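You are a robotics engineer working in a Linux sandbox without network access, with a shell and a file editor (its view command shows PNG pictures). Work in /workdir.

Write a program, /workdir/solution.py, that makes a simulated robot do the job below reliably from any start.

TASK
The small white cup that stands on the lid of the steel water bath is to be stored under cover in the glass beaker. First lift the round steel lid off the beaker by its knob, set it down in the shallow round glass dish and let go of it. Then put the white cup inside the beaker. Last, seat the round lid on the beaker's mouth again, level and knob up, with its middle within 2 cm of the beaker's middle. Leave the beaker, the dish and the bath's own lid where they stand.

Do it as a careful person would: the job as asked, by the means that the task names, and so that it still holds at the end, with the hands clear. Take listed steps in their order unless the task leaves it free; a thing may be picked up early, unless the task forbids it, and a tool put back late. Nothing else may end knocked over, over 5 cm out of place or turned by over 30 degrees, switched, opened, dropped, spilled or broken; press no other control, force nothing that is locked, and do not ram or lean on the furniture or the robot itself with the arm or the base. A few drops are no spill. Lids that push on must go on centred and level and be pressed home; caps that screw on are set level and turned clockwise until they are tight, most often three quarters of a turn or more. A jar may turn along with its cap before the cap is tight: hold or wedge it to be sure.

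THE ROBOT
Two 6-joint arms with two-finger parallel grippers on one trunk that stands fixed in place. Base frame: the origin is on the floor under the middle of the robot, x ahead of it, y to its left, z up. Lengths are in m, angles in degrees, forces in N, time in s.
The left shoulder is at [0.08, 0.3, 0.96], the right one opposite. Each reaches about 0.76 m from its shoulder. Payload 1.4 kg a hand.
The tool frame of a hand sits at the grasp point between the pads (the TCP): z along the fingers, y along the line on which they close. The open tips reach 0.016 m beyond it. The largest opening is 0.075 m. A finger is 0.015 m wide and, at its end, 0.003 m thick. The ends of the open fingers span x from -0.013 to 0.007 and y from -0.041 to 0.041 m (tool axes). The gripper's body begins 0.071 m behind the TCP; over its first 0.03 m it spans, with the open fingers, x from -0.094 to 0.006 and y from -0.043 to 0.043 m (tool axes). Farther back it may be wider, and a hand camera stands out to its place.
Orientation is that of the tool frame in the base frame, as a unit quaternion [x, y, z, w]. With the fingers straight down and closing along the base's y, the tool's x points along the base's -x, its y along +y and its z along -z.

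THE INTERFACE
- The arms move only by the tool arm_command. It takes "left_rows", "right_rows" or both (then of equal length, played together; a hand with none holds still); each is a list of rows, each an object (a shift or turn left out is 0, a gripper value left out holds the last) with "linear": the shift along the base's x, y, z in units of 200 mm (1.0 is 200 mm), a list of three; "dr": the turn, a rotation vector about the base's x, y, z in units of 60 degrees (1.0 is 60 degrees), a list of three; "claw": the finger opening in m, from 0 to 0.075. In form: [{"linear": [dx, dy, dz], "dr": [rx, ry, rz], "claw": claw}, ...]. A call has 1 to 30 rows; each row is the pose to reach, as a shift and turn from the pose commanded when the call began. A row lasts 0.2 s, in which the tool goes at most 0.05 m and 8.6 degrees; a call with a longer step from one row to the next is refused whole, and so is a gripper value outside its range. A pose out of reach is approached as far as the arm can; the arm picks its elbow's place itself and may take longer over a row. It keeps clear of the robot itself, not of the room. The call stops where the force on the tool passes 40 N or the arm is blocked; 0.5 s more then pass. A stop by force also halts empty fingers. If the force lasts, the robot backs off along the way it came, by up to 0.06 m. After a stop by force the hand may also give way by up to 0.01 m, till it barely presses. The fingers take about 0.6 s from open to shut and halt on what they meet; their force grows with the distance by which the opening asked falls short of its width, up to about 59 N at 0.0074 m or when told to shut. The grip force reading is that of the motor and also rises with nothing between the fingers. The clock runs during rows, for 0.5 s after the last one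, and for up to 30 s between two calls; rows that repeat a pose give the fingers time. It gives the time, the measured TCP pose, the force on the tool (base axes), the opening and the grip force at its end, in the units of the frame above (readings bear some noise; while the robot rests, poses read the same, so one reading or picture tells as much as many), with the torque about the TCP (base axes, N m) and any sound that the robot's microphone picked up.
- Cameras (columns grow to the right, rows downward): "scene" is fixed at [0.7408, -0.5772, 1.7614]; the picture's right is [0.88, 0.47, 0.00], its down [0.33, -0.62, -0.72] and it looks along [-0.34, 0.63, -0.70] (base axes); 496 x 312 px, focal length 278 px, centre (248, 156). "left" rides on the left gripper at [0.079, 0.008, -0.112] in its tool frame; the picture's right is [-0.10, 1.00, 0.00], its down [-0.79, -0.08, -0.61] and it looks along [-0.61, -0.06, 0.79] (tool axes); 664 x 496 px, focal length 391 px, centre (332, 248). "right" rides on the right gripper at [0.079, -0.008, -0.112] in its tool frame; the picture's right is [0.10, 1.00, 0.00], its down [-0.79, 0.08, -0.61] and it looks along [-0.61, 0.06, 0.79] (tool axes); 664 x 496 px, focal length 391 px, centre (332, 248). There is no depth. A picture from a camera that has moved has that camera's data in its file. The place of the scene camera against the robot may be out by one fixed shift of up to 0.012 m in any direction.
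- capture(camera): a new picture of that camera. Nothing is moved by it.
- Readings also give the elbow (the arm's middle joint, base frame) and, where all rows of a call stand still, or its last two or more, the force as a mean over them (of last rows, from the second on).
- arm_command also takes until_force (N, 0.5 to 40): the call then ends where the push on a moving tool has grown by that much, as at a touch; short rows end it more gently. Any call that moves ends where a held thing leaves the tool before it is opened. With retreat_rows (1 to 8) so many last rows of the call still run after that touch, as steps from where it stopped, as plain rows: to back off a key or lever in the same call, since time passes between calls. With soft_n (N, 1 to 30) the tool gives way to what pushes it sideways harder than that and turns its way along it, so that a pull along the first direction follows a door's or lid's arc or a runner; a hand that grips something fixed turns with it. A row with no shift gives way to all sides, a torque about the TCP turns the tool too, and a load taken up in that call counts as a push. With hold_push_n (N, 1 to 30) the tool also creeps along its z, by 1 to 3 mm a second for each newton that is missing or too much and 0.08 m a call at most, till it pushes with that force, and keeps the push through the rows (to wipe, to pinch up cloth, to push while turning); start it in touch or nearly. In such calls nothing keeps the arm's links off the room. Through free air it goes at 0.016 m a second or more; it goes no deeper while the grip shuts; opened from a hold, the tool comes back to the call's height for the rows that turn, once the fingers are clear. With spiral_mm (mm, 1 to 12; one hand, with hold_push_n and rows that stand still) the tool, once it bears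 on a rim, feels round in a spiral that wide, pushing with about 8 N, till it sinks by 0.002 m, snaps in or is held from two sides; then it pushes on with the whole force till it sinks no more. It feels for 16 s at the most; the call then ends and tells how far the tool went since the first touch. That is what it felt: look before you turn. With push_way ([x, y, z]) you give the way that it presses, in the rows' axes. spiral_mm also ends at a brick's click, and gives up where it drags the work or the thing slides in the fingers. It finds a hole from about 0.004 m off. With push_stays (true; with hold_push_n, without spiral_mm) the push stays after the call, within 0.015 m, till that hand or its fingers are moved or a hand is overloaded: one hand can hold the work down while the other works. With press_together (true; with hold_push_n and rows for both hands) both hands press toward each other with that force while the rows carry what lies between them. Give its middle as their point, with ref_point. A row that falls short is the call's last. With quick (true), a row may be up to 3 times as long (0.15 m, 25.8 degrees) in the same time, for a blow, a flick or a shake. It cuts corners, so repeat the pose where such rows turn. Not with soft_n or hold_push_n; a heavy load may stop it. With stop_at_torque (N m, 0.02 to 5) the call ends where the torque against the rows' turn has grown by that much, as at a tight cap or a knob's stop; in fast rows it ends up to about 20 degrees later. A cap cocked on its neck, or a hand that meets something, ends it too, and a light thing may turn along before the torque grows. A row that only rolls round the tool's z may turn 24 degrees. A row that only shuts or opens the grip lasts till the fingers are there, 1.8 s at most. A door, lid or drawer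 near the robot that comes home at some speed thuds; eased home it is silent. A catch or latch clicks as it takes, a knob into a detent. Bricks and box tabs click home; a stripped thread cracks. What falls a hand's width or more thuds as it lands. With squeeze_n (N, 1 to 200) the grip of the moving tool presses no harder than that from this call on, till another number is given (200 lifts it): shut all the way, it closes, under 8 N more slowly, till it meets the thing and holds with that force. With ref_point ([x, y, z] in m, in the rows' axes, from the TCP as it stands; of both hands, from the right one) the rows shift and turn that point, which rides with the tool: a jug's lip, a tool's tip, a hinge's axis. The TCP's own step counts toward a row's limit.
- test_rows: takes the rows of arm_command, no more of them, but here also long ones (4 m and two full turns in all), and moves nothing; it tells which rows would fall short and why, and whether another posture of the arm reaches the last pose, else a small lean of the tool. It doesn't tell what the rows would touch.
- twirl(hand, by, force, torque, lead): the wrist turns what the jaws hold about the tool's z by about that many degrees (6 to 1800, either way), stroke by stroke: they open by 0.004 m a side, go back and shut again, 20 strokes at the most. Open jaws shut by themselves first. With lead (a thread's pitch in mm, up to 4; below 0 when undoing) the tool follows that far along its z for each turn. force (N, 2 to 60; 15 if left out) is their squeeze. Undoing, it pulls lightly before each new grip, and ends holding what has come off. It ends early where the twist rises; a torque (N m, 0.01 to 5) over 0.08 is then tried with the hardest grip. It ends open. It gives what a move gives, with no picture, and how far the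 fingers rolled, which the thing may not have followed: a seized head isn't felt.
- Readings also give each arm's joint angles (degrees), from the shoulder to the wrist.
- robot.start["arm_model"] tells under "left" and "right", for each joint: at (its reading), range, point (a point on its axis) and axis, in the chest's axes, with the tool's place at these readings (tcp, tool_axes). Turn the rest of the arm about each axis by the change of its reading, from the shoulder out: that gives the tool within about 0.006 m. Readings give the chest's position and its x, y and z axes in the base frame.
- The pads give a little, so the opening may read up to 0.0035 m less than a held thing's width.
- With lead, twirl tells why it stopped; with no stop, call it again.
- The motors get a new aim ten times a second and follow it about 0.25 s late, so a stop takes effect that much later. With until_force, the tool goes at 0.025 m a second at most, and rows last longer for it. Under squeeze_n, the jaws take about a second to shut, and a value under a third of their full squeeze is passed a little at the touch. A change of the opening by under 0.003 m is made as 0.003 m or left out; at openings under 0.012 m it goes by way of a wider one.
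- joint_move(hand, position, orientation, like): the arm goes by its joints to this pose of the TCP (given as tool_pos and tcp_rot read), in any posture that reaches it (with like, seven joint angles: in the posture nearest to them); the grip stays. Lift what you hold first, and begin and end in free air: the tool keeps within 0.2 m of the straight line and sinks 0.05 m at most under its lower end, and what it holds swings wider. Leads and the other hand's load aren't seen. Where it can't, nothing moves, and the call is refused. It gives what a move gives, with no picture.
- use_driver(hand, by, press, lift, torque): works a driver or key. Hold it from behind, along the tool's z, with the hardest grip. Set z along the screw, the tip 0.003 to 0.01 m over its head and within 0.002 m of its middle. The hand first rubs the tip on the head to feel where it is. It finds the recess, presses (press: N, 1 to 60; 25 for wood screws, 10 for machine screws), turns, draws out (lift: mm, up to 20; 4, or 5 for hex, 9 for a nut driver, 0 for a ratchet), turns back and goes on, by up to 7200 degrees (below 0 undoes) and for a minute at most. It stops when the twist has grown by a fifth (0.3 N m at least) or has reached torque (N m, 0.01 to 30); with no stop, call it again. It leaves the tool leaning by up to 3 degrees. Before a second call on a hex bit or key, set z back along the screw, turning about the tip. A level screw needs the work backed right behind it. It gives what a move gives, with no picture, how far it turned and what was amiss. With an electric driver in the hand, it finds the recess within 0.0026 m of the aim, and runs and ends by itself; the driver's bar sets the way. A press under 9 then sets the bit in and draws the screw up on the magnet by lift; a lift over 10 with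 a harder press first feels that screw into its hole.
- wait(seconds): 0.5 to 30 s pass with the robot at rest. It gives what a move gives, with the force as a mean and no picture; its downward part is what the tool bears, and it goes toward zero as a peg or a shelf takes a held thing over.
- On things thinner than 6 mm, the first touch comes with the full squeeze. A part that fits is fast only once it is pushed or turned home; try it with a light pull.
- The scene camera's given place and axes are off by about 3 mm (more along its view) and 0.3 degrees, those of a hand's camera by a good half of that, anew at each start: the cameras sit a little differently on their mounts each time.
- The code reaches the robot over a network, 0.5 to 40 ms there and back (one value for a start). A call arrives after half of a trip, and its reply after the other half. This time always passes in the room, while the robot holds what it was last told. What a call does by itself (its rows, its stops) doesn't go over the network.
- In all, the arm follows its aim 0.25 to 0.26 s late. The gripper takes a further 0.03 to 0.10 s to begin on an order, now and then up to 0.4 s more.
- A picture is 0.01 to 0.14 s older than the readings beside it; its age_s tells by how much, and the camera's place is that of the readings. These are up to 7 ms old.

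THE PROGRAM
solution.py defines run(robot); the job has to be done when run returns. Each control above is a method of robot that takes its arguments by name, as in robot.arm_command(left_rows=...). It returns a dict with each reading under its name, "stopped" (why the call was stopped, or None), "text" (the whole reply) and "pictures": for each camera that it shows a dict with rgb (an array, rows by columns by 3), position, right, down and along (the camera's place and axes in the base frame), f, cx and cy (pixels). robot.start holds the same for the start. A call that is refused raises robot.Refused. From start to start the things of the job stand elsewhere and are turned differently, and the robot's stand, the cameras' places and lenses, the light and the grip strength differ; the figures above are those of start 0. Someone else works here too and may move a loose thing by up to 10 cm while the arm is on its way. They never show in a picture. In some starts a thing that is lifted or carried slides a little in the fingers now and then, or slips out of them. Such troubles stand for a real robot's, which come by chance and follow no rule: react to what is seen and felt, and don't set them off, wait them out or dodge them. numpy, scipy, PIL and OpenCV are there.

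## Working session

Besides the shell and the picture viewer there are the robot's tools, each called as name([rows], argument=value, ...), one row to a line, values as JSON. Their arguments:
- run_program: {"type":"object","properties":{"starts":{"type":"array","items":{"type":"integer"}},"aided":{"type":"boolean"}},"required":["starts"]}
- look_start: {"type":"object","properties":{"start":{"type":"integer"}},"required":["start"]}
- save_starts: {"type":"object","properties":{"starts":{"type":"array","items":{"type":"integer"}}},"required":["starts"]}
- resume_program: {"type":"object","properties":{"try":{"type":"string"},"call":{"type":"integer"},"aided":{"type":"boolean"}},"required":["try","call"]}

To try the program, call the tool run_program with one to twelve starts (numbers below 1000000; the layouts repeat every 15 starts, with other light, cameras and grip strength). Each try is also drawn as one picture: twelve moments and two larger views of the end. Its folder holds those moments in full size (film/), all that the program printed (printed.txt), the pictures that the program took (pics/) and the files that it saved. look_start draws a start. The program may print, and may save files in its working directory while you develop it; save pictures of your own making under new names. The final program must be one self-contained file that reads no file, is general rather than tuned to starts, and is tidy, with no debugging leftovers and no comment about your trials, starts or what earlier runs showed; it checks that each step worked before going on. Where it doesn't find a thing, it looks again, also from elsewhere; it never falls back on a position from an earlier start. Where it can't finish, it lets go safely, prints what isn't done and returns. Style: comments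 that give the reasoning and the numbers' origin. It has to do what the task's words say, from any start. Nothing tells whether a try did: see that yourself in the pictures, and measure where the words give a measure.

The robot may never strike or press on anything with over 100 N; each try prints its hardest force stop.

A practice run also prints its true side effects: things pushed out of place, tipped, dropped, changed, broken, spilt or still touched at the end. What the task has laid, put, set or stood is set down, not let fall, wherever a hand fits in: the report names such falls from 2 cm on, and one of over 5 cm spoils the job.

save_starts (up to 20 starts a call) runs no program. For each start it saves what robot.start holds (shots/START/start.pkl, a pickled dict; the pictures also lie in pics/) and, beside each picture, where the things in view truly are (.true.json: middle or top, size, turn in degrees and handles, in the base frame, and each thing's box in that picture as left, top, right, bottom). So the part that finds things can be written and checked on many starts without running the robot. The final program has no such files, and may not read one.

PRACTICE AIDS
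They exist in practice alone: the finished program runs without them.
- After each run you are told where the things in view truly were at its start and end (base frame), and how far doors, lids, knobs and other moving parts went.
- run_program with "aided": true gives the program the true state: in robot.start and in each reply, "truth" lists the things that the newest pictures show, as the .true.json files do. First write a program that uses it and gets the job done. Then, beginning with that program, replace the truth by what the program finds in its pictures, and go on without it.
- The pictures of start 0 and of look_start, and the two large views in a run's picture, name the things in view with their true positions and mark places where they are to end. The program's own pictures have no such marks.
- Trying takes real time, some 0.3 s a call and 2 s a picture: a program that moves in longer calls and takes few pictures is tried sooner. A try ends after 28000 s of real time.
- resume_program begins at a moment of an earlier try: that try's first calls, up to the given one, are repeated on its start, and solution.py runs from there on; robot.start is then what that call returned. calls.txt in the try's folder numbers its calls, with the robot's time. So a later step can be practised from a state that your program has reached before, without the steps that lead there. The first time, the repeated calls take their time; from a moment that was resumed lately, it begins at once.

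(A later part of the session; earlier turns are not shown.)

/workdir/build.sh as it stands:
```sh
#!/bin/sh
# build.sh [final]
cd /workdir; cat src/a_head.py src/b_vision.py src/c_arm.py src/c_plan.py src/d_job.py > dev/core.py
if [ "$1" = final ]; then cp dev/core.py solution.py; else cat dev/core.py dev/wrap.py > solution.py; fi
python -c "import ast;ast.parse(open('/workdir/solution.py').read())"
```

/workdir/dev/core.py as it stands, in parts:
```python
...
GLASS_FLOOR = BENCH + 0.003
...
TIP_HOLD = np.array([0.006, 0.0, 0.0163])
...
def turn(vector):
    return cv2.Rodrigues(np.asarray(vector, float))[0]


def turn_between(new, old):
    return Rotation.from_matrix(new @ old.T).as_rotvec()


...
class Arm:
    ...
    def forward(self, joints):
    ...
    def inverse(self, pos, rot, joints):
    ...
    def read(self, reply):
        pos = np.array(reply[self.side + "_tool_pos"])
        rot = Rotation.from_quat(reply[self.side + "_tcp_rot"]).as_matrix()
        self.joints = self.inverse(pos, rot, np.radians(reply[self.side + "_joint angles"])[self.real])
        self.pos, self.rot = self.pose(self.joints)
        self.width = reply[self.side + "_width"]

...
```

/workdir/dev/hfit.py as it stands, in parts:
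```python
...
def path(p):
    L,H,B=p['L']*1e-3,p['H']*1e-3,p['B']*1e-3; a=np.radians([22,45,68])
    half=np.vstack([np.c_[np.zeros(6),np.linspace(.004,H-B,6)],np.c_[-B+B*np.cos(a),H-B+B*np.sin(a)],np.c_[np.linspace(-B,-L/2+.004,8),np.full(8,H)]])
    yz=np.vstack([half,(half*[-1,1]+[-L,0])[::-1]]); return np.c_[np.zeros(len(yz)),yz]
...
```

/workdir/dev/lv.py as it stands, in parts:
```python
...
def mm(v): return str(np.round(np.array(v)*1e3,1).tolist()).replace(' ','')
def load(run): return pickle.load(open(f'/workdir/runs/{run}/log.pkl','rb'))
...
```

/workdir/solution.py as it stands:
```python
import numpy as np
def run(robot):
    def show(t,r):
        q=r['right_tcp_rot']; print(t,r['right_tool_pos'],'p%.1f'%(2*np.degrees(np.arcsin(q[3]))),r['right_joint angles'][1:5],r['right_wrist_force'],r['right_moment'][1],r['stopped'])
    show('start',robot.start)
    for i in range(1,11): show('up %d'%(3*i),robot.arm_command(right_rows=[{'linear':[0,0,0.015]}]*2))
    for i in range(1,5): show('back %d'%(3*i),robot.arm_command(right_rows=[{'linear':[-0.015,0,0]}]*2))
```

```bash
cd /workdir; cat > dev/cmd.py <<'E'
import sys,glob; sys.path.insert(0,'/workdir/dev')
from lv import *
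np.set_printoptions(precision=1)
L=load(sys.argv[1]); side=sys.argv[2]; t0,t1=map(float,sys.argv[3:5])
class R: start=L[0][1]
a=Arm(R,side); P,Q=a.pos.copy(),a.rot.copy()
for e in L:
    if e[0]=='call' and e[2]=='arm_command' and side+'_rows' in e[3]:
        r=e[3][side+'_rows'][-1]; a.read(e[4])
        P=P+0.2*np.array(r.get('linear',[0,0,0])); Q=turn(np.radians(60*np.array(r.get('dr',[0,0,0]))))@Q
        if e[4]['stopped']: P,Q=a.pos.copy(),a.rot.copy()
        g=a.inverse(P,Q,a.joints)
        if t0<=e[4]['clock']<=t1: print(e[1],e[4]['clock'],'meas-cmd',mm(a.pos-P),np.degrees(turn_between(a.rot,Q)),'q',np.degrees(a.joints[1:4]),'qcmd',np.degrees(g[1:4]),'diff',np.degrees(a.joints-g),'miss',mm(a.forward(g)[0]-P))
E
python dev/cmd.py 028_start63 right 0 400 | cut -c1-200
```

```text
1 1.9 meas-cmd [-0.5,-0.9,-3.9] [0.4 0.9 0.1] q [-2.1 95.3 84.5] qcmd [-2.7 94.8 84.6] diff [-0.4  0.6  0.5 -0.1 -0.4 -0.5] miss [-0.0,-0.0,-0.0]
4 5.0 meas-cmd [-2.2,0.3,-2.6] [0.3 1.2 0.1] q [-7.5 93.3 84.3] qcmd [-7.9 93.0 83.8] diff [-0.2  0.4  0.3  0.5 -0.4 -0.2] miss [-0.0,0.0,0.0]
5 6.9 meas-cmd [0.1,-0.3,0.6] [0.2 0.4 0.0] q [-30.5 115.5  54.7] qcmd [-30.8 116.0  54.3] diff [-0.4  0.3 -0.4  0.4 -0.5 -0.1] miss [0.0,-0.0,-0.0]
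6 8.5 meas-cmd [-0.6,-1.2,-2.3] [-0.3 -0.3  0.0] q [-6.5 68.7 77.8] qcmd [-5.7 67.3 78.6] diff [-0.0 -0.8  1.4 -0.8  0.2 -0.3] miss [-0.0,-0.0,-0.0]
8 10.7 meas-cmd [0.2,0.0,0.4] [-0.1  0.0  0.6] q [-5.5 66.5 78.5] qcmd [-5.5 66.7 78.5] diff [-0.1  0.1 -0.2  0.1 -0.3 -0.6] miss [-0.0,0.0,-0.0]
10 12.1 meas-cmd [-0.6,-0.2,4.1] [-0.4 -0.9 -0.1] q [-1.0 75.4 80.5] qcmd [-0.4 75.5 80.7] diff [-0.0 -0.6 -0.2 -0.2  0.1 -0.0] miss [-0.0,0.0,-0.0]
12 14.4 meas-cmd [-3.2,-2.7,-0.8] [-0.1  0.3 -0.6] q [-0.6 75.6 80.3] qcmd [-0.0 74.9 80.0] diff [-0.3 -0.6  0.7  0.2  0.1  0.3] miss [-0.0,0.0,-0.0]
21 28.3 meas-cmd [-3.0,-2.2,-0.3] [ 0.0  0.2 -0.5] q [-0.6 75.5 80.3] qcmd [-0.0 74.9 80.0] diff [-0.2 -0.6  0.6  0.2  0.1  0.3] miss [-0.0,0.0,-0.0]
22 30.2 meas-cmd [-1.7,1.5,2.9] [-0.0 -0.3  0.9] q [25.7 55.0 63.3] qcmd [26.3 54.8 63.4] diff [ 0.1 -0.6  0.3 -0.1 -0.4 -0.6] miss [-0.0,-0.0,-0.0]
24 32.1 meas-cmd [-2.5,0.5,7.4] [ 0.1 -0.6  0.5] q [28.5 60.8 55.2] qcmd [29.4 60.8 54.8] diff [ 0.1 -0.9 -0.0  0.4 -0.2 -0.3] miss [-0.0,-0.0,-0.0]
25 33.1 meas-cmd [-1.7,-1.0,6.5] [-0.3 -0.6 -0.2] q [28.8 60.6 55.0] qcmd [29.6 60.8 54.7] diff [ 0.1 -0.7 -0.2  0.4  0.4 -0.0] miss [-0.0,-0.0,-0.0]
27 34.1 meas-cmd [0.5,-1.2,-6.0] [-0.4  0.7 -0.2] q [28.6 61.1 55.5] qcmd [28.0 61.0 55.4] diff [-0.0  0.6  0.1  0.0  0.3 -0.1] miss [-0.0,-0.0,-0.0]
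28 35.1 meas-cmd [-0.9,-2.3,-9.0] [-0.5  1.3 -0.1] q [28.6 60.8 55.0] qcmd [27.9 60.3 54.7] diff [-0.2  0.7  0.4  0.2  0.2 -0.2] miss [-0.0,-0.0,-0.0]
29 36.0 meas-cmd [1.0,-1.4,-3.5] [-0.3  0.7 -0.1] q [28.6 59.6 56.0] qcmd [27.8 60.4 55.4] diff [-0.1  0.8 -0.7  0.6  0.1 -0.2] miss [-0.0,-0.0,-0.0]
30 37.0 meas-cmd [0.2,-0.8,-5.2] [-0.1  0.8 -0.2] q [28.3 61.3 54.7] qcmd [27.7 61.4 54.4] diff [-0.1  0.7 -0.1  0.3  0.0  0.1] miss [-0.0,-0.0,-0.0]
32 39.5 meas-cmd [0.3,-0.7,-5.2] [-0.2  0.9 -0.2] q [28.5 61.0 55.0] qcmd [27.7 61.4 54.4] diff [-0.0  0.8 -0.4  0.6  0.2  0.1] miss [-0.0,-0.0,-0.0]
33 40.8 meas-cmd [-2.2,-1.2,0.1] [ 0.0 -0.0  0.2] q [30.2 53.1 61.3] qcmd [31.0 51.8 61.8] diff [-0.1 -0.8  1.3 -0.5 -0.2 -0.2] miss [-0.0,-0.0,-0.0]
34 42.6 meas-cmd [-2.6,-1.0,-0.3] [-0.1 -0.0 -0.2] q [33.2 48.3 63.0] qcmd [34.1 46.7 63.7] diff [-0.1 -0.9  1.6 -0.7  0.1  0.0] miss [-0.0,0.0,-0.0]
35 44.0 meas-cmd [-2.9,-1.6,-8.9] [ 0.2  1.5 -0.0] q [28.6 74.8 41.3] qcmd [27.8 74.6 40.7] diff [-0.3  0.8  0.2  0.5 -0.2 -0.2] miss [-0.0,0.0,-0.0]
37 45.3 meas-cmd [-1.8,0.2,-8.6] [0.3 1.8 0.0] q [28.4 78.1 38.3] qcmd [27.1 78.9 37.1] diff [-0.0  1.3 -0.7  1.2 -0.1 -0.0] miss [-0.0,0.0,-0.0]
38 47.0 meas-cmd [-1.2,-0.4,-6.4] [-0.0  1.4  0.3] q [28.2 82.4 33.5] qcmd [27.2 83.1 32.5] diff [-0.0  1.0 -0.7  1.0  0.0 -0.4] miss [-0.0,0.0,-0.0]
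39 48.0 meas-cmd [-0.2,-0.5,-7.0] [-0.0  1.1  0.3] q [28.2 82.6 33.0] qcmd [27.2 83.1 32.5] diff [-0.0  1.1 -0.5  0.5 -0.0 -0.4] miss [-0.0,0.0,-0.0]
40 49.5 meas-cmd [2.0,0.4,-2.8] [-0.0 -0.0  0.1] q [20.6 83.8 39.4] qcmd [20.1 83.8 39.8] diff [ 0.1  0.4  0.0 -0.5  0.0  0.0] miss [-0.0,0.0,-0.0]
42 51.4 meas-cmd [-1.5,0.0,1.9] [-0.3 -0.5 -0.0] q [24.3 59.7 60.1] qcmd [25.2 58.6 60.8] diff [ 0.1 -0.9  1.1 -0.7  0.2 -0.0] miss [-0.0,0.0,-0.0]
196 306.6 meas-cmd [-0.9,-0.5,-1.1] [-0.1 -0.0  0.0] q [24.8 59.4 60.4] qcmd [25.2 58.6 60.8] diff [-0.1 -0.4  0.8 -0.5  0.0 -0.1] miss [-0.0,0.0,-0.0]
200 313.5 meas-cmd [-1.0,-1.4,1.1] [-0.1 -0.4  0.0] q [26.3 52.2 65.3] qcmd [27.0 51.2 66.0] diff [-0.2 -0.7  1.0 -0.7 -0.1 -0.2] miss [-0.0,0.0,-0.0]
201 315.2 meas-cmd [2.1,0.6,-1.0] [0.3 0.1 0.0] q [ 5.1 76.0 76.3] qcmd [ 4.6 76.3 76.3] diff [ 0.0  0.5 -0.3  0.0 -0.2  0.1] miss [-0.0,0.0,-0.0]
202 318.4 meas-cmd [-1.0,-1.9,2.0] [0.7 0.1 0.1] q [31.0 42.4 84.7] qcmd [32.2 40.9 85.5] diff [-0.3 -1.2  1.5 -0.8 -0.6 -0.2] miss [-0.0,-0.0,-0.0]
203 319.8 meas-cmd [2.3,0.8,11.1] [ 0.9 -1.0 -0.2] q [30.2 63.8 68.9] qcmd [30.8 65.2 68.2] diff [-0.1 -0.6 -1.5  0.7  0.1  0.0] miss [-0.0,-0.0,-0.0]
205 322.0 meas-cmd [-2.0,-1.2,2.8] [-0.0 -0.2  0.1] q [36.0 63.8 63.4] qcmd [36.8 63.2 63.3] diff [ 0.1 -0.8  0.6  0.0  0.1 -0.0] miss [-0.0,-0.0,-0.0]
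206 323.0 meas-cmd [-0.7,0.5,2.3] [ 0.2 -0.7  0.2] q [36.0 63.8 63.3] qcmd [36.8 62.8 64.1] diff [ 0.2 -0.8  0.9 -0.8  0.3 -0.1] miss [-0.0,-0.0,-0.0]
207 323.9 meas-cmd [-0.8,-0.0,2.0] [ 0.1 -0.6  0.1] q [36.1 63.4 63.7] qcmd [36.8 62.5 64.3] diff [ 0.2 -0.8  0.9 -0.6  0.4 -0.0] miss [-0.0,-0.0,-0.0]
208 324.9 meas-cmd [-1.1,-0.6,2.1] [-0.2 -0.6  0.4] q [36.1 63.1 63.9] qcmd [36.8 62.4 64.3] diff [ 0.2 -0.7  0.7 -0.4  0.5 -0.3] miss [-0.0,-0.0,-0.0]
210 326.0 meas-cmd [-0.6,-1.4,-5.7] [-0.8  0.6  0.2] q [36.1 62.6 64.5] qcmd [35.5 62.4 64.5] diff [-0.0  0.5  0.3  0.0  0.1 -0.2] miss [-0.0,-0.0,-0.0]
212 327.8 meas-cmd [-0.3,-0.8,-5.6] [-0.5  0.8  0.2] q [36.2 65.9 61.0] qcmd [35.4 66.0 60.8] diff [-0.1  0.8 -0.2  0.2 -0.2 -0.2] miss [-0.0,-0.0,-0.0]
213 328.8 meas-cmd [-0.2,-0.7,-4.8] [-0.5  0.8  0.1] q [36.1 66.3 60.7] qcmd [35.2 66.8 60.1] diff [-0.1  0.9 -0.6  0.6 -0.2 -0.1] miss [-0.0,-0.0,-0.0]
214 331.2 meas-cmd [-0.6,-1.6,-4.0] [-0.5  0.6  0.1] q [35.7 66.9 60.4] qcmd [35.2 66.8 60.1] diff [-0.1  0.5  0.0  0.3 -0.0 -0.2] miss [-0.0,-0.0,-0.0]
215 332.6 meas-cmd [0.1,-0.4,2.2] [ 0.4 -0.4  0.1] q [36.4 61.3 65.1] qcmd [37.1 60.6 65.7] diff [-0.0 -0.7  0.7 -0.6 -0.1 -0.2] miss [-0.0,-0.0,-0.0]
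216 334.1 meas-cmd [0.1,-0.2,4.2] [ 0.7 -0.3  0.2] q [38.3 34.7 84.1] qcmd [38.8 34.6 84.4] diff [-0.1 -0.6  0.1 -0.3 -0.3 -0.2] miss [-0.0,-0.0,-0.0]
217 336.3 meas-cmd [-0.3,0.8,-1.5] [-0.3  0.2 -0.3] q [12.6 72.2 73.1] qcmd [12.5 72.1 73.1] diff [ 0.3  0.1  0.2 -0.0  0.4  0.5] miss [-0.0,-0.0,-0.0]
218 338.5 meas-cmd [0.0,2.5,0.0] [-0.1 -0.1  0.1] q [43.3 27.7 78.7] qcmd [43.3 27.8 78.8] diff [ 0.3  0.1 -0.1 -0.1  0.2  0.1] miss [-0.0,0.0,0.0]
220 341.3 meas-cmd [3.1,-0.1,3.5] [-0.2 -1.5 -0.0] q [40.4 31.4 80.2] qcmd [41.8 29.2 82.5] diff [ 0.1 -1.4  2.1 -2.3  0.2 -0.0] miss [-0.0,0.0,-0.0]
222 344.1 meas-cmd [-0.7,0.8,-0.1] [ 0.3 -0.1  0.2] q [41.8 30.6 77.8] qcmd [42.6 29.1 78.6] diff [-0.0 -0.8  1.5 -0.8 -0.4 -0.0] miss [-0.0,-0.0,-0.0]
224 346.4 meas-cmd [-1.7,1.8,4.2] [-0.2 -0.5 -0.4] q [47.0 28.6 78.8] qcmd [48.1 27.3 79.4] diff [ 0.4 -1.2  1.2 -0.6  0.5  0.6] miss [-0.0,-0.0,-0.0]
225 347.4 meas-cmd [-2.2,1.4,5.8] [-0.4 -0.5 -0.1] q [47.4 28.1 78.7] qcmd [48.3 28.0 78.6] diff [ 0.4 -0.8  0.2  0.2  0.6  0.2] miss [-0.0,-0.0,-0.0]
226 349.5 meas-cmd [-1.4,0.0,0.2] [-0.1 -0.0  0.2] q [48.7 33.5 75.5] qcmd [49.5 32.1 76.1] diff [ 0.1 -0.8  1.4 -0.6  0.0 -0.2] miss [-0.0,-0.0,-0.0]
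227 350.7 meas-cmd [-1.4,0.0,-6.6] [-0.0  1.1  0.2] q [46.5 38.9 71.9] qcmd [46.0 38.5 71.8] diff [-0.0  0.5  0.4  0.1 -0.2 -0.2] miss [-0.0,-0.0,-0.0]
228 351.6 meas-cmd [-1.6,0.3,-7.3] [0.0 1.4 0.3] q [46.2 40.8 70.6] qcmd [45.2 41.2 69.9] diff [-0.0  1.0 -0.4  0.7 -0.4 -0.2] miss [-0.0,-0.0,-0.0]
229 352.6 meas-cmd [-1.7,0.1,-7.1] [0.1 0.9 0.1] q [45.3 42.6 69.3] qcmd [45.2 41.2 69.9] diff [-0.1  0.0  1.4 -0.6 -0.3 -0.0] miss [-0.0,-0.0,-0.0]
230 354.6 meas-cmd [27.6,4.0,17.8] [ 1.5 -8.0  0.0] q [51.5 22.0 75.2] qcmd [52.8 21.5 82.6] diff [-0.1 -1.3  0.5 -7.4 -0.3  0.0] miss [-0.0,-0.0,-0.0]
231 355.9 meas-cmd [11.6,1.3,-9.9] [ 0.6 -0.6  0.2] q [46.2 28.5 79.6] qcmd [44.3 29.2 81.5] diff [-0.2  1.9 -0.7 -1.9 -0.6 -0.2] miss [-0.0,-0.0,-0.0]
233 357.7 meas-cmd [19.0,2.0,1.3] [ 0.9 -3.8 -0.0] q [43.3 25.5 77.9] qcmd [43.0 24.8 82.7] diff [-0.2  0.3  0.7 -4.9 -0.3 -0.0] miss [0.0,0.0,0.0]
234 359.8 meas-cmd [19.6,0.9,-11.2] [ 0.6 -2.0 -0.1] q [44.1 26.5 77.7] qcmd [42.9 24.8 82.7] diff [-0.4  1.2  1.7 -5.0 -0.3 -0.1] miss [-0.0,-0.0,-0.0]
235 360.8 meas-cmd [-1.9,-1.1,-9.4] [ 0.6 -1.4 -0.1] q [33.2 42.5 70.4] qcmd [41.3 25.1 81.1] diff [ -0.2  -8.1  17.3 -10.7  -0.4   0.1] miss [-0.0,-0.0,-0.0]
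236 362.4 meas-cmd [0.7,-1.0,-5.5] [ 0.3 -2.6 -0.4] q [22.4 60.1 60.6] qcmd [26.3 52.0 67.4] diff [-0.4 -3.9  8.2 -6.8 -0.6  0.5] miss [-0.0,0.0,-0.0]
237 363.7 meas-cmd [-0.4,-3.3,3.0] [ 0.4 -3.9 -0.2] q [19.6 84.0 39.9] qcmd [23.1 78.3 45.9] diff [-0.8 -3.5  5.6 -6.0 -1.2  0.0] miss [-0.0,-0.0,-0.0]
239 365.9 meas-cmd [-4.5,-1.3,-0.1] [ 0.6 -3.1  0.2] q [27.7 83.1 33.4] qcmd [31.4 76.3 39.6] diff [-0.7 -3.7  6.8 -6.1 -1.3 -0.1] miss [-0.0,0.0,-0.0]
240 366.9 meas-cmd [-1.4,-0.8,2.1] [ 0.2 -3.5  0.0] q [28.5 81.6 34.3] qcmd [32.0 75.5 40.4] diff [-0.4 -3.4  6.1 -6.1 -0.9  0.1] miss [-0.0,0.0,-0.0]
241 367.8 meas-cmd [-1.2,-0.1,2.5] [ 0.3 -3.6 -0.1] q [28.6 81.5 33.6] qcmd [32.1 75.4 39.7] diff [-0.3 -3.5  6.1 -6.1 -0.7  0.3] miss [-0.0,0.0,-0.0]
242 368.8 meas-cmd [-0.7,-2.0,3.1] [ 0.1 -3.8 -0.2] q [28.7 81.6 34.1] qcmd [32.2 75.4 40.5] diff [-0.5 -3.5  6.1 -6.4 -0.7  0.1] miss [-0.0,0.0,-0.0]
244 371.3 meas-cmd [-0.7,-1.3,2.9] [ 0.2 -3.8 -0.1] q [28.7 81.6 34.1] qcmd [32.2 75.4 40.5] diff [-0.4 -3.5  6.2 -6.4 -0.7  0.2] miss [-0.0,0.0,-0.0]
245 372.7 meas-cmd [-3.8,0.7,-13.1] [ 0.9 -1.8 -0.2] q [28.3 77.4 39.6] qcmd [30.9 69.9 46.1] diff [-0.4 -2.6  7.5 -6.6 -1.1  0.5] miss [-0.0,0.0,-0.0]
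246 374.0 meas-cmd [-2.5,0.7,-0.8] [ 0.6 -3.1 -0.3] q [32.2 49.1 63.2] qcmd [39.2 35.9 72.5] diff [-0.3 -7.0 13.3 -9.3 -0.9  0.6] miss [-0.0,0.0,-0.0]
247 376.0 meas-cmd [-0.8,-2.3,1.2] [ 1.0 -3.4 -0.2] q [33.2 47.1 63.7] qcmd [40.7 33.2 73.7] diff [ -0.4  -7.5  13.9 -10.0  -0.5   0.1] miss [-0.0,-0.0,-0.0]
248 377.0 meas-cmd [0.4,-1.2,-10.7] [ 0.7 -1.5 -0.1] q [32.3 52.3 60.4] qcmd [36.4 42.3 67.8] diff [-0.3 -4.1 10.0 -7.5 -0.4  0.1] miss [-0.0,-0.0,-0.0]
250 378.2 meas-cmd [-0.7,0.1,-9.3] [ 0.6 -1.9 -0.2] q [31.3 54.5 58.4] qcmd [36.0 43.8 66.4] diff [-0.0 -4.7 10.7 -8.0 -0.1  0.3] miss [-0.0,-0.0,-0.0]
251 379.4 meas-cmd [-0.8,-0.8,-7.5] [ 0.3 -1.9  0.2] q [30.9 56.5 56.9] qcmd [34.9 47.5 63.9] diff [-0.1 -4.0  9.1 -7.0 -0.1 -0.2] miss [-0.0,-0.0,-0.0]
252 380.3 meas-cmd [-0.8,-0.6,-7.7] [ 0.3 -1.9  0.2] q [30.9 56.6 56.8] qcmd [34.9 47.5 63.9] diff [-0.1 -4.0  9.1 -7.0 -0.1 -0.2] miss [-0.0,-0.0,-0.0]
253 381.9 meas-cmd [1.0,-0.9,-8.6] [ 0.7 -2.2  0.1] q [26.1 54.1 63.9] qcmd [30.9 43.3 72.1] diff [-0.3 -4.9 10.8 -8.2 -0.5 -0.1] miss [-0.0,-0.0,-0.0]
255 384.7 meas-cmd [1.2,-0.7,1.9] [ 0.5 -4.0 -0.2] q [-33.9  92.6  71.0] qcmd [-30.7  89.2  75.2] diff [-0.8 -3.3  3.4 -4.2 -0.7 -0.1] miss [-0.0,-0.0,0.0]
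```

```bash
cd /workdir; ./build.sh; python - <<'E'
import sys; sys.path.insert(0,'/workdir/dev')
from lv import *
L=load('028_start63'); m=L[0][1]['arm_model']
core=open('/workdir/dev/core.py').read()
open('/workdir/solution.py','w').write(core+'''
MODEL=%r
def run(robot):
    np.set_printoptions(precision=1,suppress=True,linewidth=200)
    class R: start=dict(robot.start,arm_model=MODEL,pictures=robot.capture(camera='right')['pictures'])
    a=Arm(R,'right'); S=dict(P=a.pos+[0.0017,0,0.0071],Q=turn(np.radians([-.1,-.9,-.1]))@a.rot)
    def to(q,n=6):
        q0=a.inverse(S['P'],S['Q'],a.joints); q=np.radians(q); rows=[]
        for s in np.arange(1,n+1)/n:
            p,r,_=a.forward(q0+(q-q0)*s); rows.append({'linear':((p-S['P'])/.2).tolist(),'dr':(np.degrees(turn_between(r,S['Q']))/60).tolist()})
        rep=robot.arm_command(right_rows=rows+rows[-1:]*2); a.read(rep); S.update(P=p,Q=r)
        print(np.degrees(q[:4]),'diff',np.degrees(a.joints-q)[:4],rep['right_joint angles'][3],rep['right_wrist_force'],rep['right_moment'][1],(rep['stopped'] or '')[:60])
        if rep['stopped']: S.update(P=a.pos,Q=a.rot)
    to([8.7,36,42,79,91.7,2.8]); to([8.7,28,42,79,91.7,2.8])
    for az in (-25,-10,8.7):
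        to([az,30,42,79,91.7,2.8],10)
        for q in ([40,32,80],[42,28,80],[43,25,82],[44,22,82],[40,32,80]): to([az,*q,91.7,2.8],3)
'''%m)
E
```

```text
(no output)
```

resume_program(try="028_start63", call=229, aided=true)

```text
start 63: the program ran to its end; ended at 389 s after 21 calls; force stops 0; side effects: none; picture: runs/031_start63/film.png
truly, at the start (base frame, m): plug middle [0.554, -0.229, 1.008], turned 95.0 degrees; petri dish middle [0.56, -0.372, 0.907], turned 5.0 degrees; small white cup middle [0.619, 0.335, 1.198], turned -90.0 degrees; lab beaker middle [0.554, -0.231, 0.947], turned 95.0 degrees; air pump middle [0.483, 0.504, 0.949], turned -15.0 degrees; steel bath lid middle [0.615, 0.16, 1.207], turned -90.0 degrees
truly, at the end (base frame, m): plug middle [0.56, -0.37, 0.917], turned 87.0 degrees; petri dish middle [0.56, -0.372, 0.907], turned 5.0 degrees; lab beaker middle [0.555, -0.23, 0.947], turned 95.0 degrees; air pump knob middle [0.468, 0.503, 1.004], turned to 0.0 degrees (shut 0.0, open 270.0); air pump middle [0.483, 0.504, 0.949], turned -15.0 degrees; steel bath lid middle [0.615, 0.16, 1.207], turned -90.0 degrees; warming bath return hose middle [0.723, 0.03, 1.283]; warming bath cord middle [0.942, -0.183, 1.148]
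truly, parts that move: air pump knob turns from 0 (shut) to 270 (open) degrees: 0 at the start, 0 to 0 on the way, 0 at the end
[ 8.7 36.  42.  79. ] diff [-0.1  0.3  0.9 -1. ] 42.8 [4.9, 1.2, 2.6] -0.01 
[ 8.7 28.  42.  79. ] diff [-0.1  1.1 -0.3  0.3] 41.7 [1.3, 0.1, 0.2] -0.01 
[-25.  30.  42.  79.] diff [-0.1 -1.2  1.9 -0.9] 43.8 [1.6, -0.6, 2.8] 0.02 
[-25.  40.  32.  80.] diff [-0.  -1.   1.3 -0.9] 33.1 [-6.9, 3.7, -5.0] -0.08 
[-25.  42.  28.  80.] diff [-0.1  0.1 -1.1 -0.4] 27.8 [-7.1, 3.5, -4.7] -0.15 
[-25.  43.  25.  82.] diff [-0.1 -0.4  0.1 -4.5] 24.6 [-5.7, 3.0, -5.4] -0.56 
[-25.  44.  22.  82.] diff [-0.1  1.  -1.5 -4.4] 21.7 [2.9, -0.2, 0.4] -0.55 
[-25.  40.  32.  80.] diff [-0.2 -0.1  1.  -0.5] 33.2 [7.6, -3.0, 5.0] 0.07 
[-10.  30.  42.  79.] diff [-0.1  0.5 -0.3  0.5] 42.1 [-2.9, 0.9, -2.8] -0.06 
[-10.  40.  32.  80.] diff [-0.1 -0.7  0.8 -0.6] 32.9 [-9.4, 0.7, -5.6] -0.03 
[-10.  42.  28.  80.] diff [-0.1  0.9 -0.4 -0.7] 28.0 [5.2, -0.9, 2.2] -0.11 
[-10.  43.  25.  82.] diff [-0.1  0.4 -0.9 -3.4] 25.0 [3.7, -0.8, -0.4] -0.44 
[-10.  44.  22.  82.] diff [-0.  -0.3  2.5 -3.8] 24.8 [9.0, -1.4, 2.3] -0.26 
[-10.  40.  32.  80.] diff [-0.1  0.7 -0.4  0.6] 31.7 [7.0, -1.5, 4.3] 0.06 
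[ 8.7 30.  42.  79. ] diff [-0.   0.7  0.1  0.1] 42.2 [3.5, 0.6, 2.5] 0.04 
[ 8.7 40.  32.  80. ] diff [-0.  -0.9  1.4 -1. ] 33.8 [-7.0, -1.9, -5.8] -0.12 
[ 8.7 42.  28.  80. ] diff [-0.1  0.7 -0.9 -0.6] 27.3 [7.4, 0.7, 2.9] -0.05 
[ 8.7 43.  25.  82. ] diff [-0.1 -1.3  1.9 -3.5] 26.7 [-5.0, -1.2, -3.8] -0.3 
[ 8.7 44.  22.  82. ] diff [ 0.   0.   0.6 -5.8] 22.6 [-16.2, -2.8, -14.2] -0.86 
[ 8.7 40.  32.  80. ] diff [ 0.1  0.2 -1.1  0.1] 31.4 [0.3, -0.4, 1.5] -0.05
```

```bash
cd /workdir; cat dev/core.py > solution.py; cat >> solution.py <<'E'
def run(robot):
    np.set_printoptions(precision=1,suppress=True,linewidth=200)
    a=Arm(robot,'right'); S=dict(P=a.pos,Q=a.rot)
    def to(q,n=6):
        q0=a.inverse(S['P'],S['Q'],a.joints); q=np.radians(q); rows=[]
        for s in np.arange(1,n+1)/n:
            p,r,_=a.forward(q0+(q-q0)*s); rows.append({'linear':((p-S['P'])/.2).tolist(),'dr':(np.degrees(turn_between(r,S['Q']))/60).tolist()})
        rep=robot.arm_command(right_rows=rows+rows[-1:]*2); a.read(rep); S.update(P=p,Q=r)
        if rep['stopped']: S.update(P=a.pos,Q=a.rot); print('STOP',rep['stopped'][:40])
        return '%.0f:%.1f/%.1f(%.1f)'%(np.degrees(q[2]),*np.degrees(a.joints-q)[2:4],rep['right_moment'][1])
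    to([0,-10,95,85,90,0],8); to([-10,10,60,80,90,0],12)
    for wrist in (70,80):
        to([-10,36,42,wrist,90,0],10)
        print(wrist,*[to([-10,38+(36-e)*.3,e,wrist,90,0],3) for e in (33,30,27,24,21)])
E
```

```text
(no output)
```

run_program(starts=[63,60,27,64,65,66], aided=true)

```text
start 63: the program ran to its end; ended at 27 s after 14 calls; force stops 0; side effects: none; picture: runs/032_start63/film.png
truly, at the start (base frame, m): plug middle [0.554, -0.229, 1.008], turned 95.0 degrees; petri dish middle [0.56, -0.372, 0.907], turned 5.0 degrees; small white cup middle [0.619, 0.335, 1.198], turned -90.0 degrees; lab beaker middle [0.554, -0.231, 0.947], turned 95.0 degrees; air pump middle [0.483, 0.504, 0.949], turned -15.0 degrees; steel bath lid middle [0.615, 0.16, 1.207], turned -90.0 degrees
truly, at the end (base frame, m): plug middle [0.554, -0.229, 1.008], turned 95.0 degrees; petri dish middle [0.56, -0.372, 0.907], turned 5.0 degrees; small white cup middle [0.619, 0.335, 1.198], turned -90.0 degrees; lab beaker middle [0.554, -0.231, 0.947], turned 95.0 degrees; air pump middle [0.483, 0.504, 0.949], turned -15.0 degrees; warming bath cord middle [0.942, -0.183, 1.148]; steel bath lid middle [0.615, 0.16, 1.207], turned -90.0 degrees
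70 33:0.6/-0.4(-0.1) 30:-0.6/0.5(-0.0) 27:1.5/-0.7(0.0) 24:1.2/-0.1(0.1) 21:2.2/-0.2(-0.0)
80 33:0.5/-0.2(-0.1) 30:0.7/-0.2(0.1) 27:0.4/-1.1(-0.2) 24:1.1/-2.2(-0.1) 21:1.3/-3.4(-0.4)

start 60: the program ran to its end; ended at 27 s after 14 calls; force stops 0; side effects: none; picture: runs/032_start60/film.png
truly, at the start (base frame, m): plug middle [0.593, -0.172, 1.008], turned -115.0 degrees; petri dish middle [0.447, -0.264, 0.907], turned 127.0 degrees; small white cup middle [0.619, 0.335, 1.198], turned -90.0 degrees; lab beaker middle [0.594, -0.17, 0.947], turned -115.0 degrees; air pump middle [0.483, 0.504, 0.949], turned -15.0 degrees; outer rig lead middle [0.384, 0.697, 0.781]
truly, at the end (base frame, m): plug middle [0.593, -0.172, 1.008], turned -115.0 degrees; petri dish middle [0.447, -0.264, 0.907], turned 127.0 degrees; small white cup middle [0.619, 0.335, 1.198], turned -90.0 degrees; lab beaker middle [0.594, -0.17, 0.947], turned -115.0 degrees; air pump middle [0.483, 0.504, 0.949], turned -15.0 degrees; outer rig lead middle [0.384, 0.697, 0.781]; warming bath cord middle [0.942, -0.183, 1.148]
70 33:0.6/-0.1(-0.0) 30:-1.3/0.8(-0.1) 27:-1.6/0.8(-0.1) 24:1.6/-0.7(0.0) 21:-4.9/2.5(-0.1)
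80 33:1.5/-0.6(-0.0) 30:-0.8/0.7(-0.0) 27:1.3/-0.5(0.0) 24:2.0/-1.1(-0.1) 21:2.0/-1.2(0.0)

start 27: the program ran to its end; ended at 27 s after 14 calls; force stops 0; side effects: none; picture: runs/032_start27/film.png
truly, at the start (base frame, m): plug middle [0.525, -0.3, 1.008], turned 124.0 degrees; petri dish middle [0.429, -0.439, 0.907], turned 119.0 degrees; small white cup middle [0.569, 0.285, 1.198], turned -90.0 degrees; lab beaker middle [0.526, -0.301, 0.947], turned 124.0 degrees; air pump knob middle [0.418, 0.453, 1.004], turned to 0.0 degrees (shut 0.0, open 270.0); air pump middle [0.433, 0.454, 0.949], turned -15.0 degrees; steel bath lid middle [0.565, 0.11, 1.207], turned -90.0 degrees; rotameter valve middle [0.56, 0.353, 1.288], turned to 0.0 degrees (shut 0.0, open 270.0); lower boss thumb screw middle [0.652, 0.438, 1.114], turned to -0.0 degrees (shut 0.0, open 180.0); centre boss thumb screw middle [0.652, 0.438, 1.226], turned to -0.0 degrees (shut 0.0, open 180.0)
truly, at the end (base frame, m): plug middle [0.525, -0.3, 1.008], turned 124.0 degrees; petri dish middle [0.429, -0.439, 0.907], turned 119.0 degrees; small white cup middle [0.569, 0.285, 1.198], turned -90.0 degrees; lab beaker middle [0.526, -0.301, 0.947], turned 124.0 degrees; air pump knob middle [0.418, 0.453, 1.004], turned to 0.0 degrees (shut 0.0, open 270.0); air pump middle [0.433, 0.454, 0.949], turned -15.0 degrees; steel bath lid middle [0.565, 0.11, 1.207], turned -90.0 degrees; warming bath cord middle [0.892, -0.233, 1.148]; rotameter valve middle [0.56, 0.353, 1.288], turned to 0.0 degrees (shut 0.0, open 270.0); lower boss thumb screw middle [0.652, 0.438, 1.114], turned to -0.0 degrees (shut 0.0, open 180.0); warming bath return hose middle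 [0.673, -0.02, 1.283]; centre boss thumb screw middle [0.652, 0.438, 1.226], turned to -0.0 degrees (shut 0.0, open 180.0)
truly, parts that move: air pump knob turns from 0 (shut) to 270 (open) degrees: 0 at the start, 0 to 0 on the way, 0 at the end; rotameter valve turns from 0 (shut) to 270 (open) degrees: 0 at the start, 0 to 0 on the way, 0 at the end; lower boss thumb screw turns from 0 (shut) to 180 (open) degrees: -0 at the start, -0 to -0 on the way, -0 at the end; centre boss thumb screw turns from 0 (shut) to 180 (open) degrees: -0 at the start, -0 to -0 on the way, -0 at the end
70 33:0.4/-0.1(0.0) 30:0.6/-0.1(0.0) 27:-1.7/1.1(-0.1) 24:-1.6/1.1(0.1) 21:-2.9/1.6(-0.0)
80 33:-0.1/0.3(0.0) 30:-0.4/0.5(0.0) 27:-0.3/0.4(0.0) 24:-1.1/0.7(0.0) 21:-0.2/0.1(-0.1)

start 64: the program ran to its end; ended at 27 s after 14 calls; force stops 0; side effects: none; picture: runs/032_start64/film.png
truly, at the start (base frame, m): plug middle [0.516, -0.089, 1.008], turned 9.0 degrees; petri dish middle [0.373, -0.208, 0.907], turned -36.0 degrees; small white cup middle [0.569, 0.385, 1.198], turned -90.0 degrees; lab beaker middle [0.514, -0.089, 0.947], turned 9.0 degrees; steel bath lid middle [0.565, 0.21, 1.207], turned -90.0 degrees; air pump knob middle [0.418, 0.553, 1.004], turned to 0.0 degrees (shut 0.0, open 270.0); air pump middle [0.433, 0.554, 0.949], turned -15.0 degrees; rotameter valve middle [0.56, 0.453, 1.288], turned to 0.0 degrees (shut 0.0, open 270.0)
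truly, at the end (base frame, m): plug middle [0.516, -0.089, 1.008], turned 9.0 degrees; petri dish middle [0.373, -0.208, 0.907], turned -36.0 degrees; small white cup middle [0.569, 0.385, 1.198], turned -90.0 degrees; lab beaker middle [0.514, -0.089, 0.947], turned 9.0 degrees; steel bath lid middle [0.565, 0.21, 1.207], turned -90.0 degrees; air pump knob middle [0.418, 0.553, 1.004], turned to 0.0 degrees (shut 0.0, open 270.0); air pump middle [0.433, 0.554, 0.949], turned -15.0 degrees; rotameter valve middle [0.56, 0.453, 1.288], turned to 0.0 degrees (shut 0.0, open 270.0); warming bath cord middle [0.892, -0.133, 1.148]
truly, parts that move: air pump knob turns from 0 (shut) to 270 (open) degrees: 0 at the start, 0 to 0 on the way, 0 at the end; rotameter valve turns from 0 (shut) to 270 (open) degrees: 0 at the start, 0 to 0 on the way, 0 at the end
70 33:0.4/-0.1(0.1) 30:0.6/-0.2(0.0) 27:1.3/-0.5(-0.1) 24:2.4/-1.2(0.0) 21:-2.4/1.3(0.1)
80 33:1.1/-0.5(-0.0) 30:0.9/-0.4(-0.1) 27:-1.3/0.6(-0.1) 24:0.3/-0.0(-0.0) 21:-2.6/1.1(-0.1)

start 65: the program ran to its end; ended at 27 s after 14 calls; force stops 0; side effects: none; picture: runs/032_start65/film.png
truly, at the start (base frame, m): plug middle [0.527, -0.103, 1.008], turned 127.0 degrees; petri dish middle [0.392, -0.236, 0.907], turned 23.0 degrees; small white cup middle [0.569, 0.435, 1.198], turned -90.0 degrees; lab beaker middle [0.528, -0.104, 0.947], turned 127.0 degrees; steel bath lid middle [0.565, 0.26, 1.207], turned -90.0 degrees; rotameter valve middle [0.56, 0.503, 1.288], turned to 0.0 degrees (shut 0.0, open 270.0)
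truly, at the end (base frame, m): plug middle [0.527, -0.103, 1.008], turned 127.0 degrees; petri dish middle [0.392, -0.236, 0.907], turned 23.0 degrees; small white cup middle [0.569, 0.435, 1.198], turned -90.0 degrees; lab beaker middle [0.528, -0.104, 0.947], turned 127.0 degrees; steel bath lid middle [0.565, 0.26, 1.207], turned -90.0 degrees; centrifuge lid middle [0.729, -0.78, 1.076], turned to -0.0 degrees (shut 0.0, open 100.0); rotameter valve middle [0.56, 0.503, 1.288], turned to 0.0 degrees (shut 0.0, open 270.0)
truly, parts that move: rotameter valve turns from 0 (shut) to 270 (open) degrees: 0 at the start, 0 to 0 on the way, 0 at the end; centrifuge lid turns from 0 (shut) to 100 (open) degrees: -0 at the start, -0 to -0 on the way, -0 at the end
70 33:2.0/-0.6(-0.0) 30:-0.5/0.3(-0.1) 27:-2.3/1.2(-0.1) 24:0.6/-0.2(0.1) 21:-3.9/2.1(-0.0)
80 33:-0.3/0.3(0.0) 30:1.7/-0.9(0.0) 27:-1.0/0.6(0.0) 24:-2.4/1.1(-0.0) 21:1.9/-0.8(-0.0)

start 66: the program ran to its end; ended at 27 s after 14 calls; force stops 0; side effects: none; picture: runs/032_start66/film.png
truly, at the start (base frame, m): plug middle [0.454, -0.244, 1.008], turned 62.0 degrees; petri dish middle [0.596, -0.353, 0.907], turned -56.0 degrees; small white cup middle [0.619, 0.335, 1.198], turned -90.0 degrees; lab beaker middle [0.453, -0.246, 0.947], turned 63.0 degrees; air pump middle [0.483, 0.504, 0.949], turned -15.0 degrees; air pump knob middle [0.468, 0.503, 1.004], turned to 0.0 degrees (shut 0.0, open 270.0)
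truly, at the end (base frame, m): plug middle [0.454, -0.244, 1.008], turned 62.0 degrees; petri dish middle [0.596, -0.353, 0.907], turned -56.0 degrees; small white cup middle [0.619, 0.335, 1.198], turned -90.0 degrees; lab beaker middle [0.453, -0.246, 0.947], turned 63.0 degrees; air pump middle [0.483, 0.504, 0.949], turned -15.0 degrees; air pump knob middle [0.468, 0.503, 1.004], turned to 0.0 degrees (shut 0.0, open 270.0); warming bath cord middle [0.942, -0.183, 1.148]
truly, parts that move: air pump knob turns from 0 (shut) to 270 (open) degrees: 0 at the start, 0 to 0 on the way, 0 at the end
70 33:0.1/0.3(-0.1) 30:0.1/0.1(0.0) 27:1.1/-0.5(0.1) 24:1.2/-0.4(0.1) 21:-0.4/0.2(-0.1)
80 33:0.5/0.0(-0.0) 30:1.4/-0.6(0.0) 27:1.0/-0.3(-0.0) 24:-2.2/1.5(0.0) 21:-4.2/2.4(-0.0)
```

```bash
cd /workdir; for s in 018_start27 028_start60 018_start19 017_start53 018_start35 028_start64; do python dev/lv.py $s -q | grep "calib right"; done; python - <<'E'
import sys,glob; sys.path.insert(0,'/workdir/dev')
from lv import *
seen=set()
for d in sorted(glob.glob('/workdir/runs/0*'))[::-1]:
    n=d.split('/')[-1]
    if not 17<=int(n[:3])<=28: continue
    try: L=load(n)
    except Exception: continue
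    lay=int(n.split('start')[1])%15
    if lay in seen: continue
    prev=None
    for e in L:
        if e[0]=='move': prev=e
        if e[0]=='call' and e[2]=='arm_command' and prev and prev[8].endswith('lower_cup') and prev[1]=='right' and 'claw' in (e[3].get('right_rows') or [{}])[0] and prev[4][2]<1.0:
            seen.add(lay); tip=prev[4]+prev[5]@TIP_HOLD
            print(lay,n,mm(prev[4]),'pitch %.0f'%np.degrees(np.arccos(-prev[3][2,2])),np.degrees(prev[6]).round(0),'cup foot above floor %.0f'%((tip[2]-0.0145-GLASS_FLOOR)*1e3)); break
E
```

```text
14s #13 calib right [0.0, -1.25, 3.94] [-0.2245, -1.1016, -0.5193]
15s #13 calib right [-0.06, 1.5, 2.0] [2.2224, 0.5809, 0.1479]
14s #13 calib right [1.06, 0.0, 1.06] [0.9767, 0.2528, -0.1038]
15s #13 calib right [1.56, -0.06, 3.31] [2.2628, -0.9767, -1.9472]
14s #13 calib right [0.62, 0.44, 1.31] [-0.8897, -1.3106, 0.4536]
14s #13 calib right [0.94, -0.19, 1.12] [-0.0614, -1.3181, -1.5615]
7 028_start67 [513.7,-387.9,967.0] pitch 19 [-11.0  35.0  61.0  64.0  88.0  -4.0] cup foot above floor 32
6 028_start66 [455.4,-244.2,967.7] pitch 19 [ 8.0 21.0 82.0 59.0 90.0  3.0] cup foot above floor 33
5 028_start65 [531.3,-105.4,970.8] pitch 23 [23.0 47.0 40.0 69.0 95.0 10.0] cup foot above floor 36
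4 028_start64 [518.3,-91.2,968.4] pitch 21 [25.0 49.0 38.0 72.0 95.0 11.0] cup foot above floor 34
3 028_start63 [557.5,-229.1,969.9] pitch 19 [ 9.0 46.0 41.0 71.0 92.0  3.0] cup foot above floor 35
2 028_start62 [515.4,-161.3,968.5] pitch 19 [17.0 39.0 54.0 67.0 93.0 10.0] cup foot above floor 34
1 028_start61 [464.5,-189.4,968.2] pitch 19 [15.0 28.0 72.0 64.0 93.0  9.0] cup foot above floor 33
0 028_start60 [598.1,-173.0,975.5] pitch 31 [14.0 51.0 34.0 63.0 92.0  4.0] cup foot above floor 41
13 023_start13 [466.6,-88.0,968.7] pitch 19 [28.0 33.0 64.0 63.0 92.0 19.0] cup foot above floor 34
11 023_start11 [418.6,-172.9,966.9] pitch 19 [21.0 15.0 90.0 54.0 94.0  9.0] cup foot above floor 32
14 018_start59 [386.0,-156.4,968.4] pitch 19 [24.0 11.0 95.0 56.0 95.0 13.0] cup foot above floor 34
12 018_start57 [522.8,-300.5,969.1] pitch 19 [ 1.0 37.0 58.0 66.0 92.0 -4.0] cup foot above floor 34
```

```bash
cd /workdir; python - <<'E'
import sys,glob; sys.path.insert(0,'/workdir/dev')
from lv import *
C={}; W=[]
for d in sorted(glob.glob('/workdir/runs/0*')):
    n=d.split('/')[-1]
    if not 13<=int(n[:3])<=28: continue
    try: L=load(n)
    except Exception: continue
    for e in L:
        if e[0]=='note' and e[2].startswith('calib'):
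            _,s,r=e[2].split(' ',2); C[int(n.split('start')[1]),s]=eval(r.split('] [')[0]+']')
        if e[0]=='move' and e[1]=='left' and 'reach_for_cup' in e[8].split('<')[-1] and int(n[:3])>=17: W.append(np.degrees(e[6]))
for s in ('right','left'):
    print(s,sorted([(v[0],k[0]) for k,v in C.items() if k[1]==s]))
W=np.array(W); print(len(W)); 
for lo,hi in ((20,30),(30,35),(35,42),(42,200)):
    w=W[(W[:,2]>=lo)&(W[:,2]<hi)]; print(lo,hi,len(w),np.quantile(w[:,3],[0,.5,.9,1]), np.quantile(w[:,4],[0,.5,1]), np.quantile(w[:,5],[0,.5,1]))
E
```

```text
right [(-3.38, 61), (-3.31, 1), (-1.5, 66), (-1.31, 6), (-0.31, 45), (-0.25, 59), (-0.19, 0), (-0.19, 15), (-0.06, 60), (0.0, 27), (0.12, 57), (0.25, 12), (0.38, 5), (0.5, 65), (0.62, 35), (0.75, 67), (0.94, 64), (1.0, 4), (1.06, 19), (1.12, 58), (1.25, 62), (1.38, 54), (1.44, 2), (1.5, 8), (1.56, 13), (1.56, 53), (1.62, 9), (1.94, 41), (2.0, 11), (3.75, 63), (3.81, 3)]
left [(-2.69, 62), (-2.5, 2), (-1.94, 53), (-1.81, 8), (-1.44, 66), (-1.31, 27), (-1.25, 12), (-1.19, 57), (-0.94, 6), (-0.75, 9), (-0.69, 54), (-0.69, 58), (-0.44, 13), (0.88, 3), (0.94, 41), (0.94, 63), (1.0, 15), (1.19, 60), (1.25, 0), (1.25, 4), (1.31, 11), (1.5, 64), (1.56, 1), (1.62, 45), (1.69, 19), (1.81, 61), (3.25, 35), (3.31, 65), (3.56, 5), (4.19, 59), (4.31, 67)]
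562
20 30 1 [59.2 59.2 59.2 59.2] [43.5 43.5 43.5] [-33.0 -33.0 -33.0]
30 35 28 [33.2 51.9 58.9 70.6] [30.4 43.9 76.5] [-43.7 -29.7 -10.6]
35 42 32 [32.0 39.9 59.6 68.6] [22.6 46.1 76.5] [-43.3 -26.8  -9.2]
42 200 501 [-2.5 19.8 35.8 76.0] [ 14.7  47.4 129.1] [-86.2 -12.4  -0.5]
```

```bash
cd /workdir; cat dev/core.py > solution.py; cat >> solution.py <<'E'
def run(robot):
  np.set_printoptions(precision=1,suppress=True,linewidth=200)
  for side,sh in (('right',32),('left',5)):
    a=Arm(robot,side); S=dict(P=a.pos,Q=a.rot)
    def to(q,n=6):
        q0=a.inverse(S['P'],S['Q'],a.joints); q=np.radians(q); rows=[]
        for s in np.arange(1,n+1)/n:
            p,r,_=a.forward(q0+(q-q0)*s); rows.append({'linear':((p-S['P'])/.2).tolist(),'dr':(np.degrees(turn_between(r,S['Q']))/60).tolist()})
        rep=robot.arm_command(**{side+'_rows':rows+rows[-1:]*2}); a.read(rep); S.update(P=p,Q=r)
        if rep['stopped']: S.update(P=a.pos,Q=a.rot); print('STOP',rep['stopped'][:40])
        d=np.degrees(a.joints-q)
        return '%.0f:%.1f'%(np.degrees(q[2]),d[3]+.55*d[2])
    to([0,-15,95,80,90,0],8); to([-10,-15,60,80,90,0],12)
    for wrist in (76,80,84):
        to([-10,sh,50,wrist,90,0],10)
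        print(side,wrist,*[to([-10,sh+(42-e)*.3,e,wrist,90,0],3) for e in (42,36,32,28,25,22)])
E
```

```text
(no output)
```

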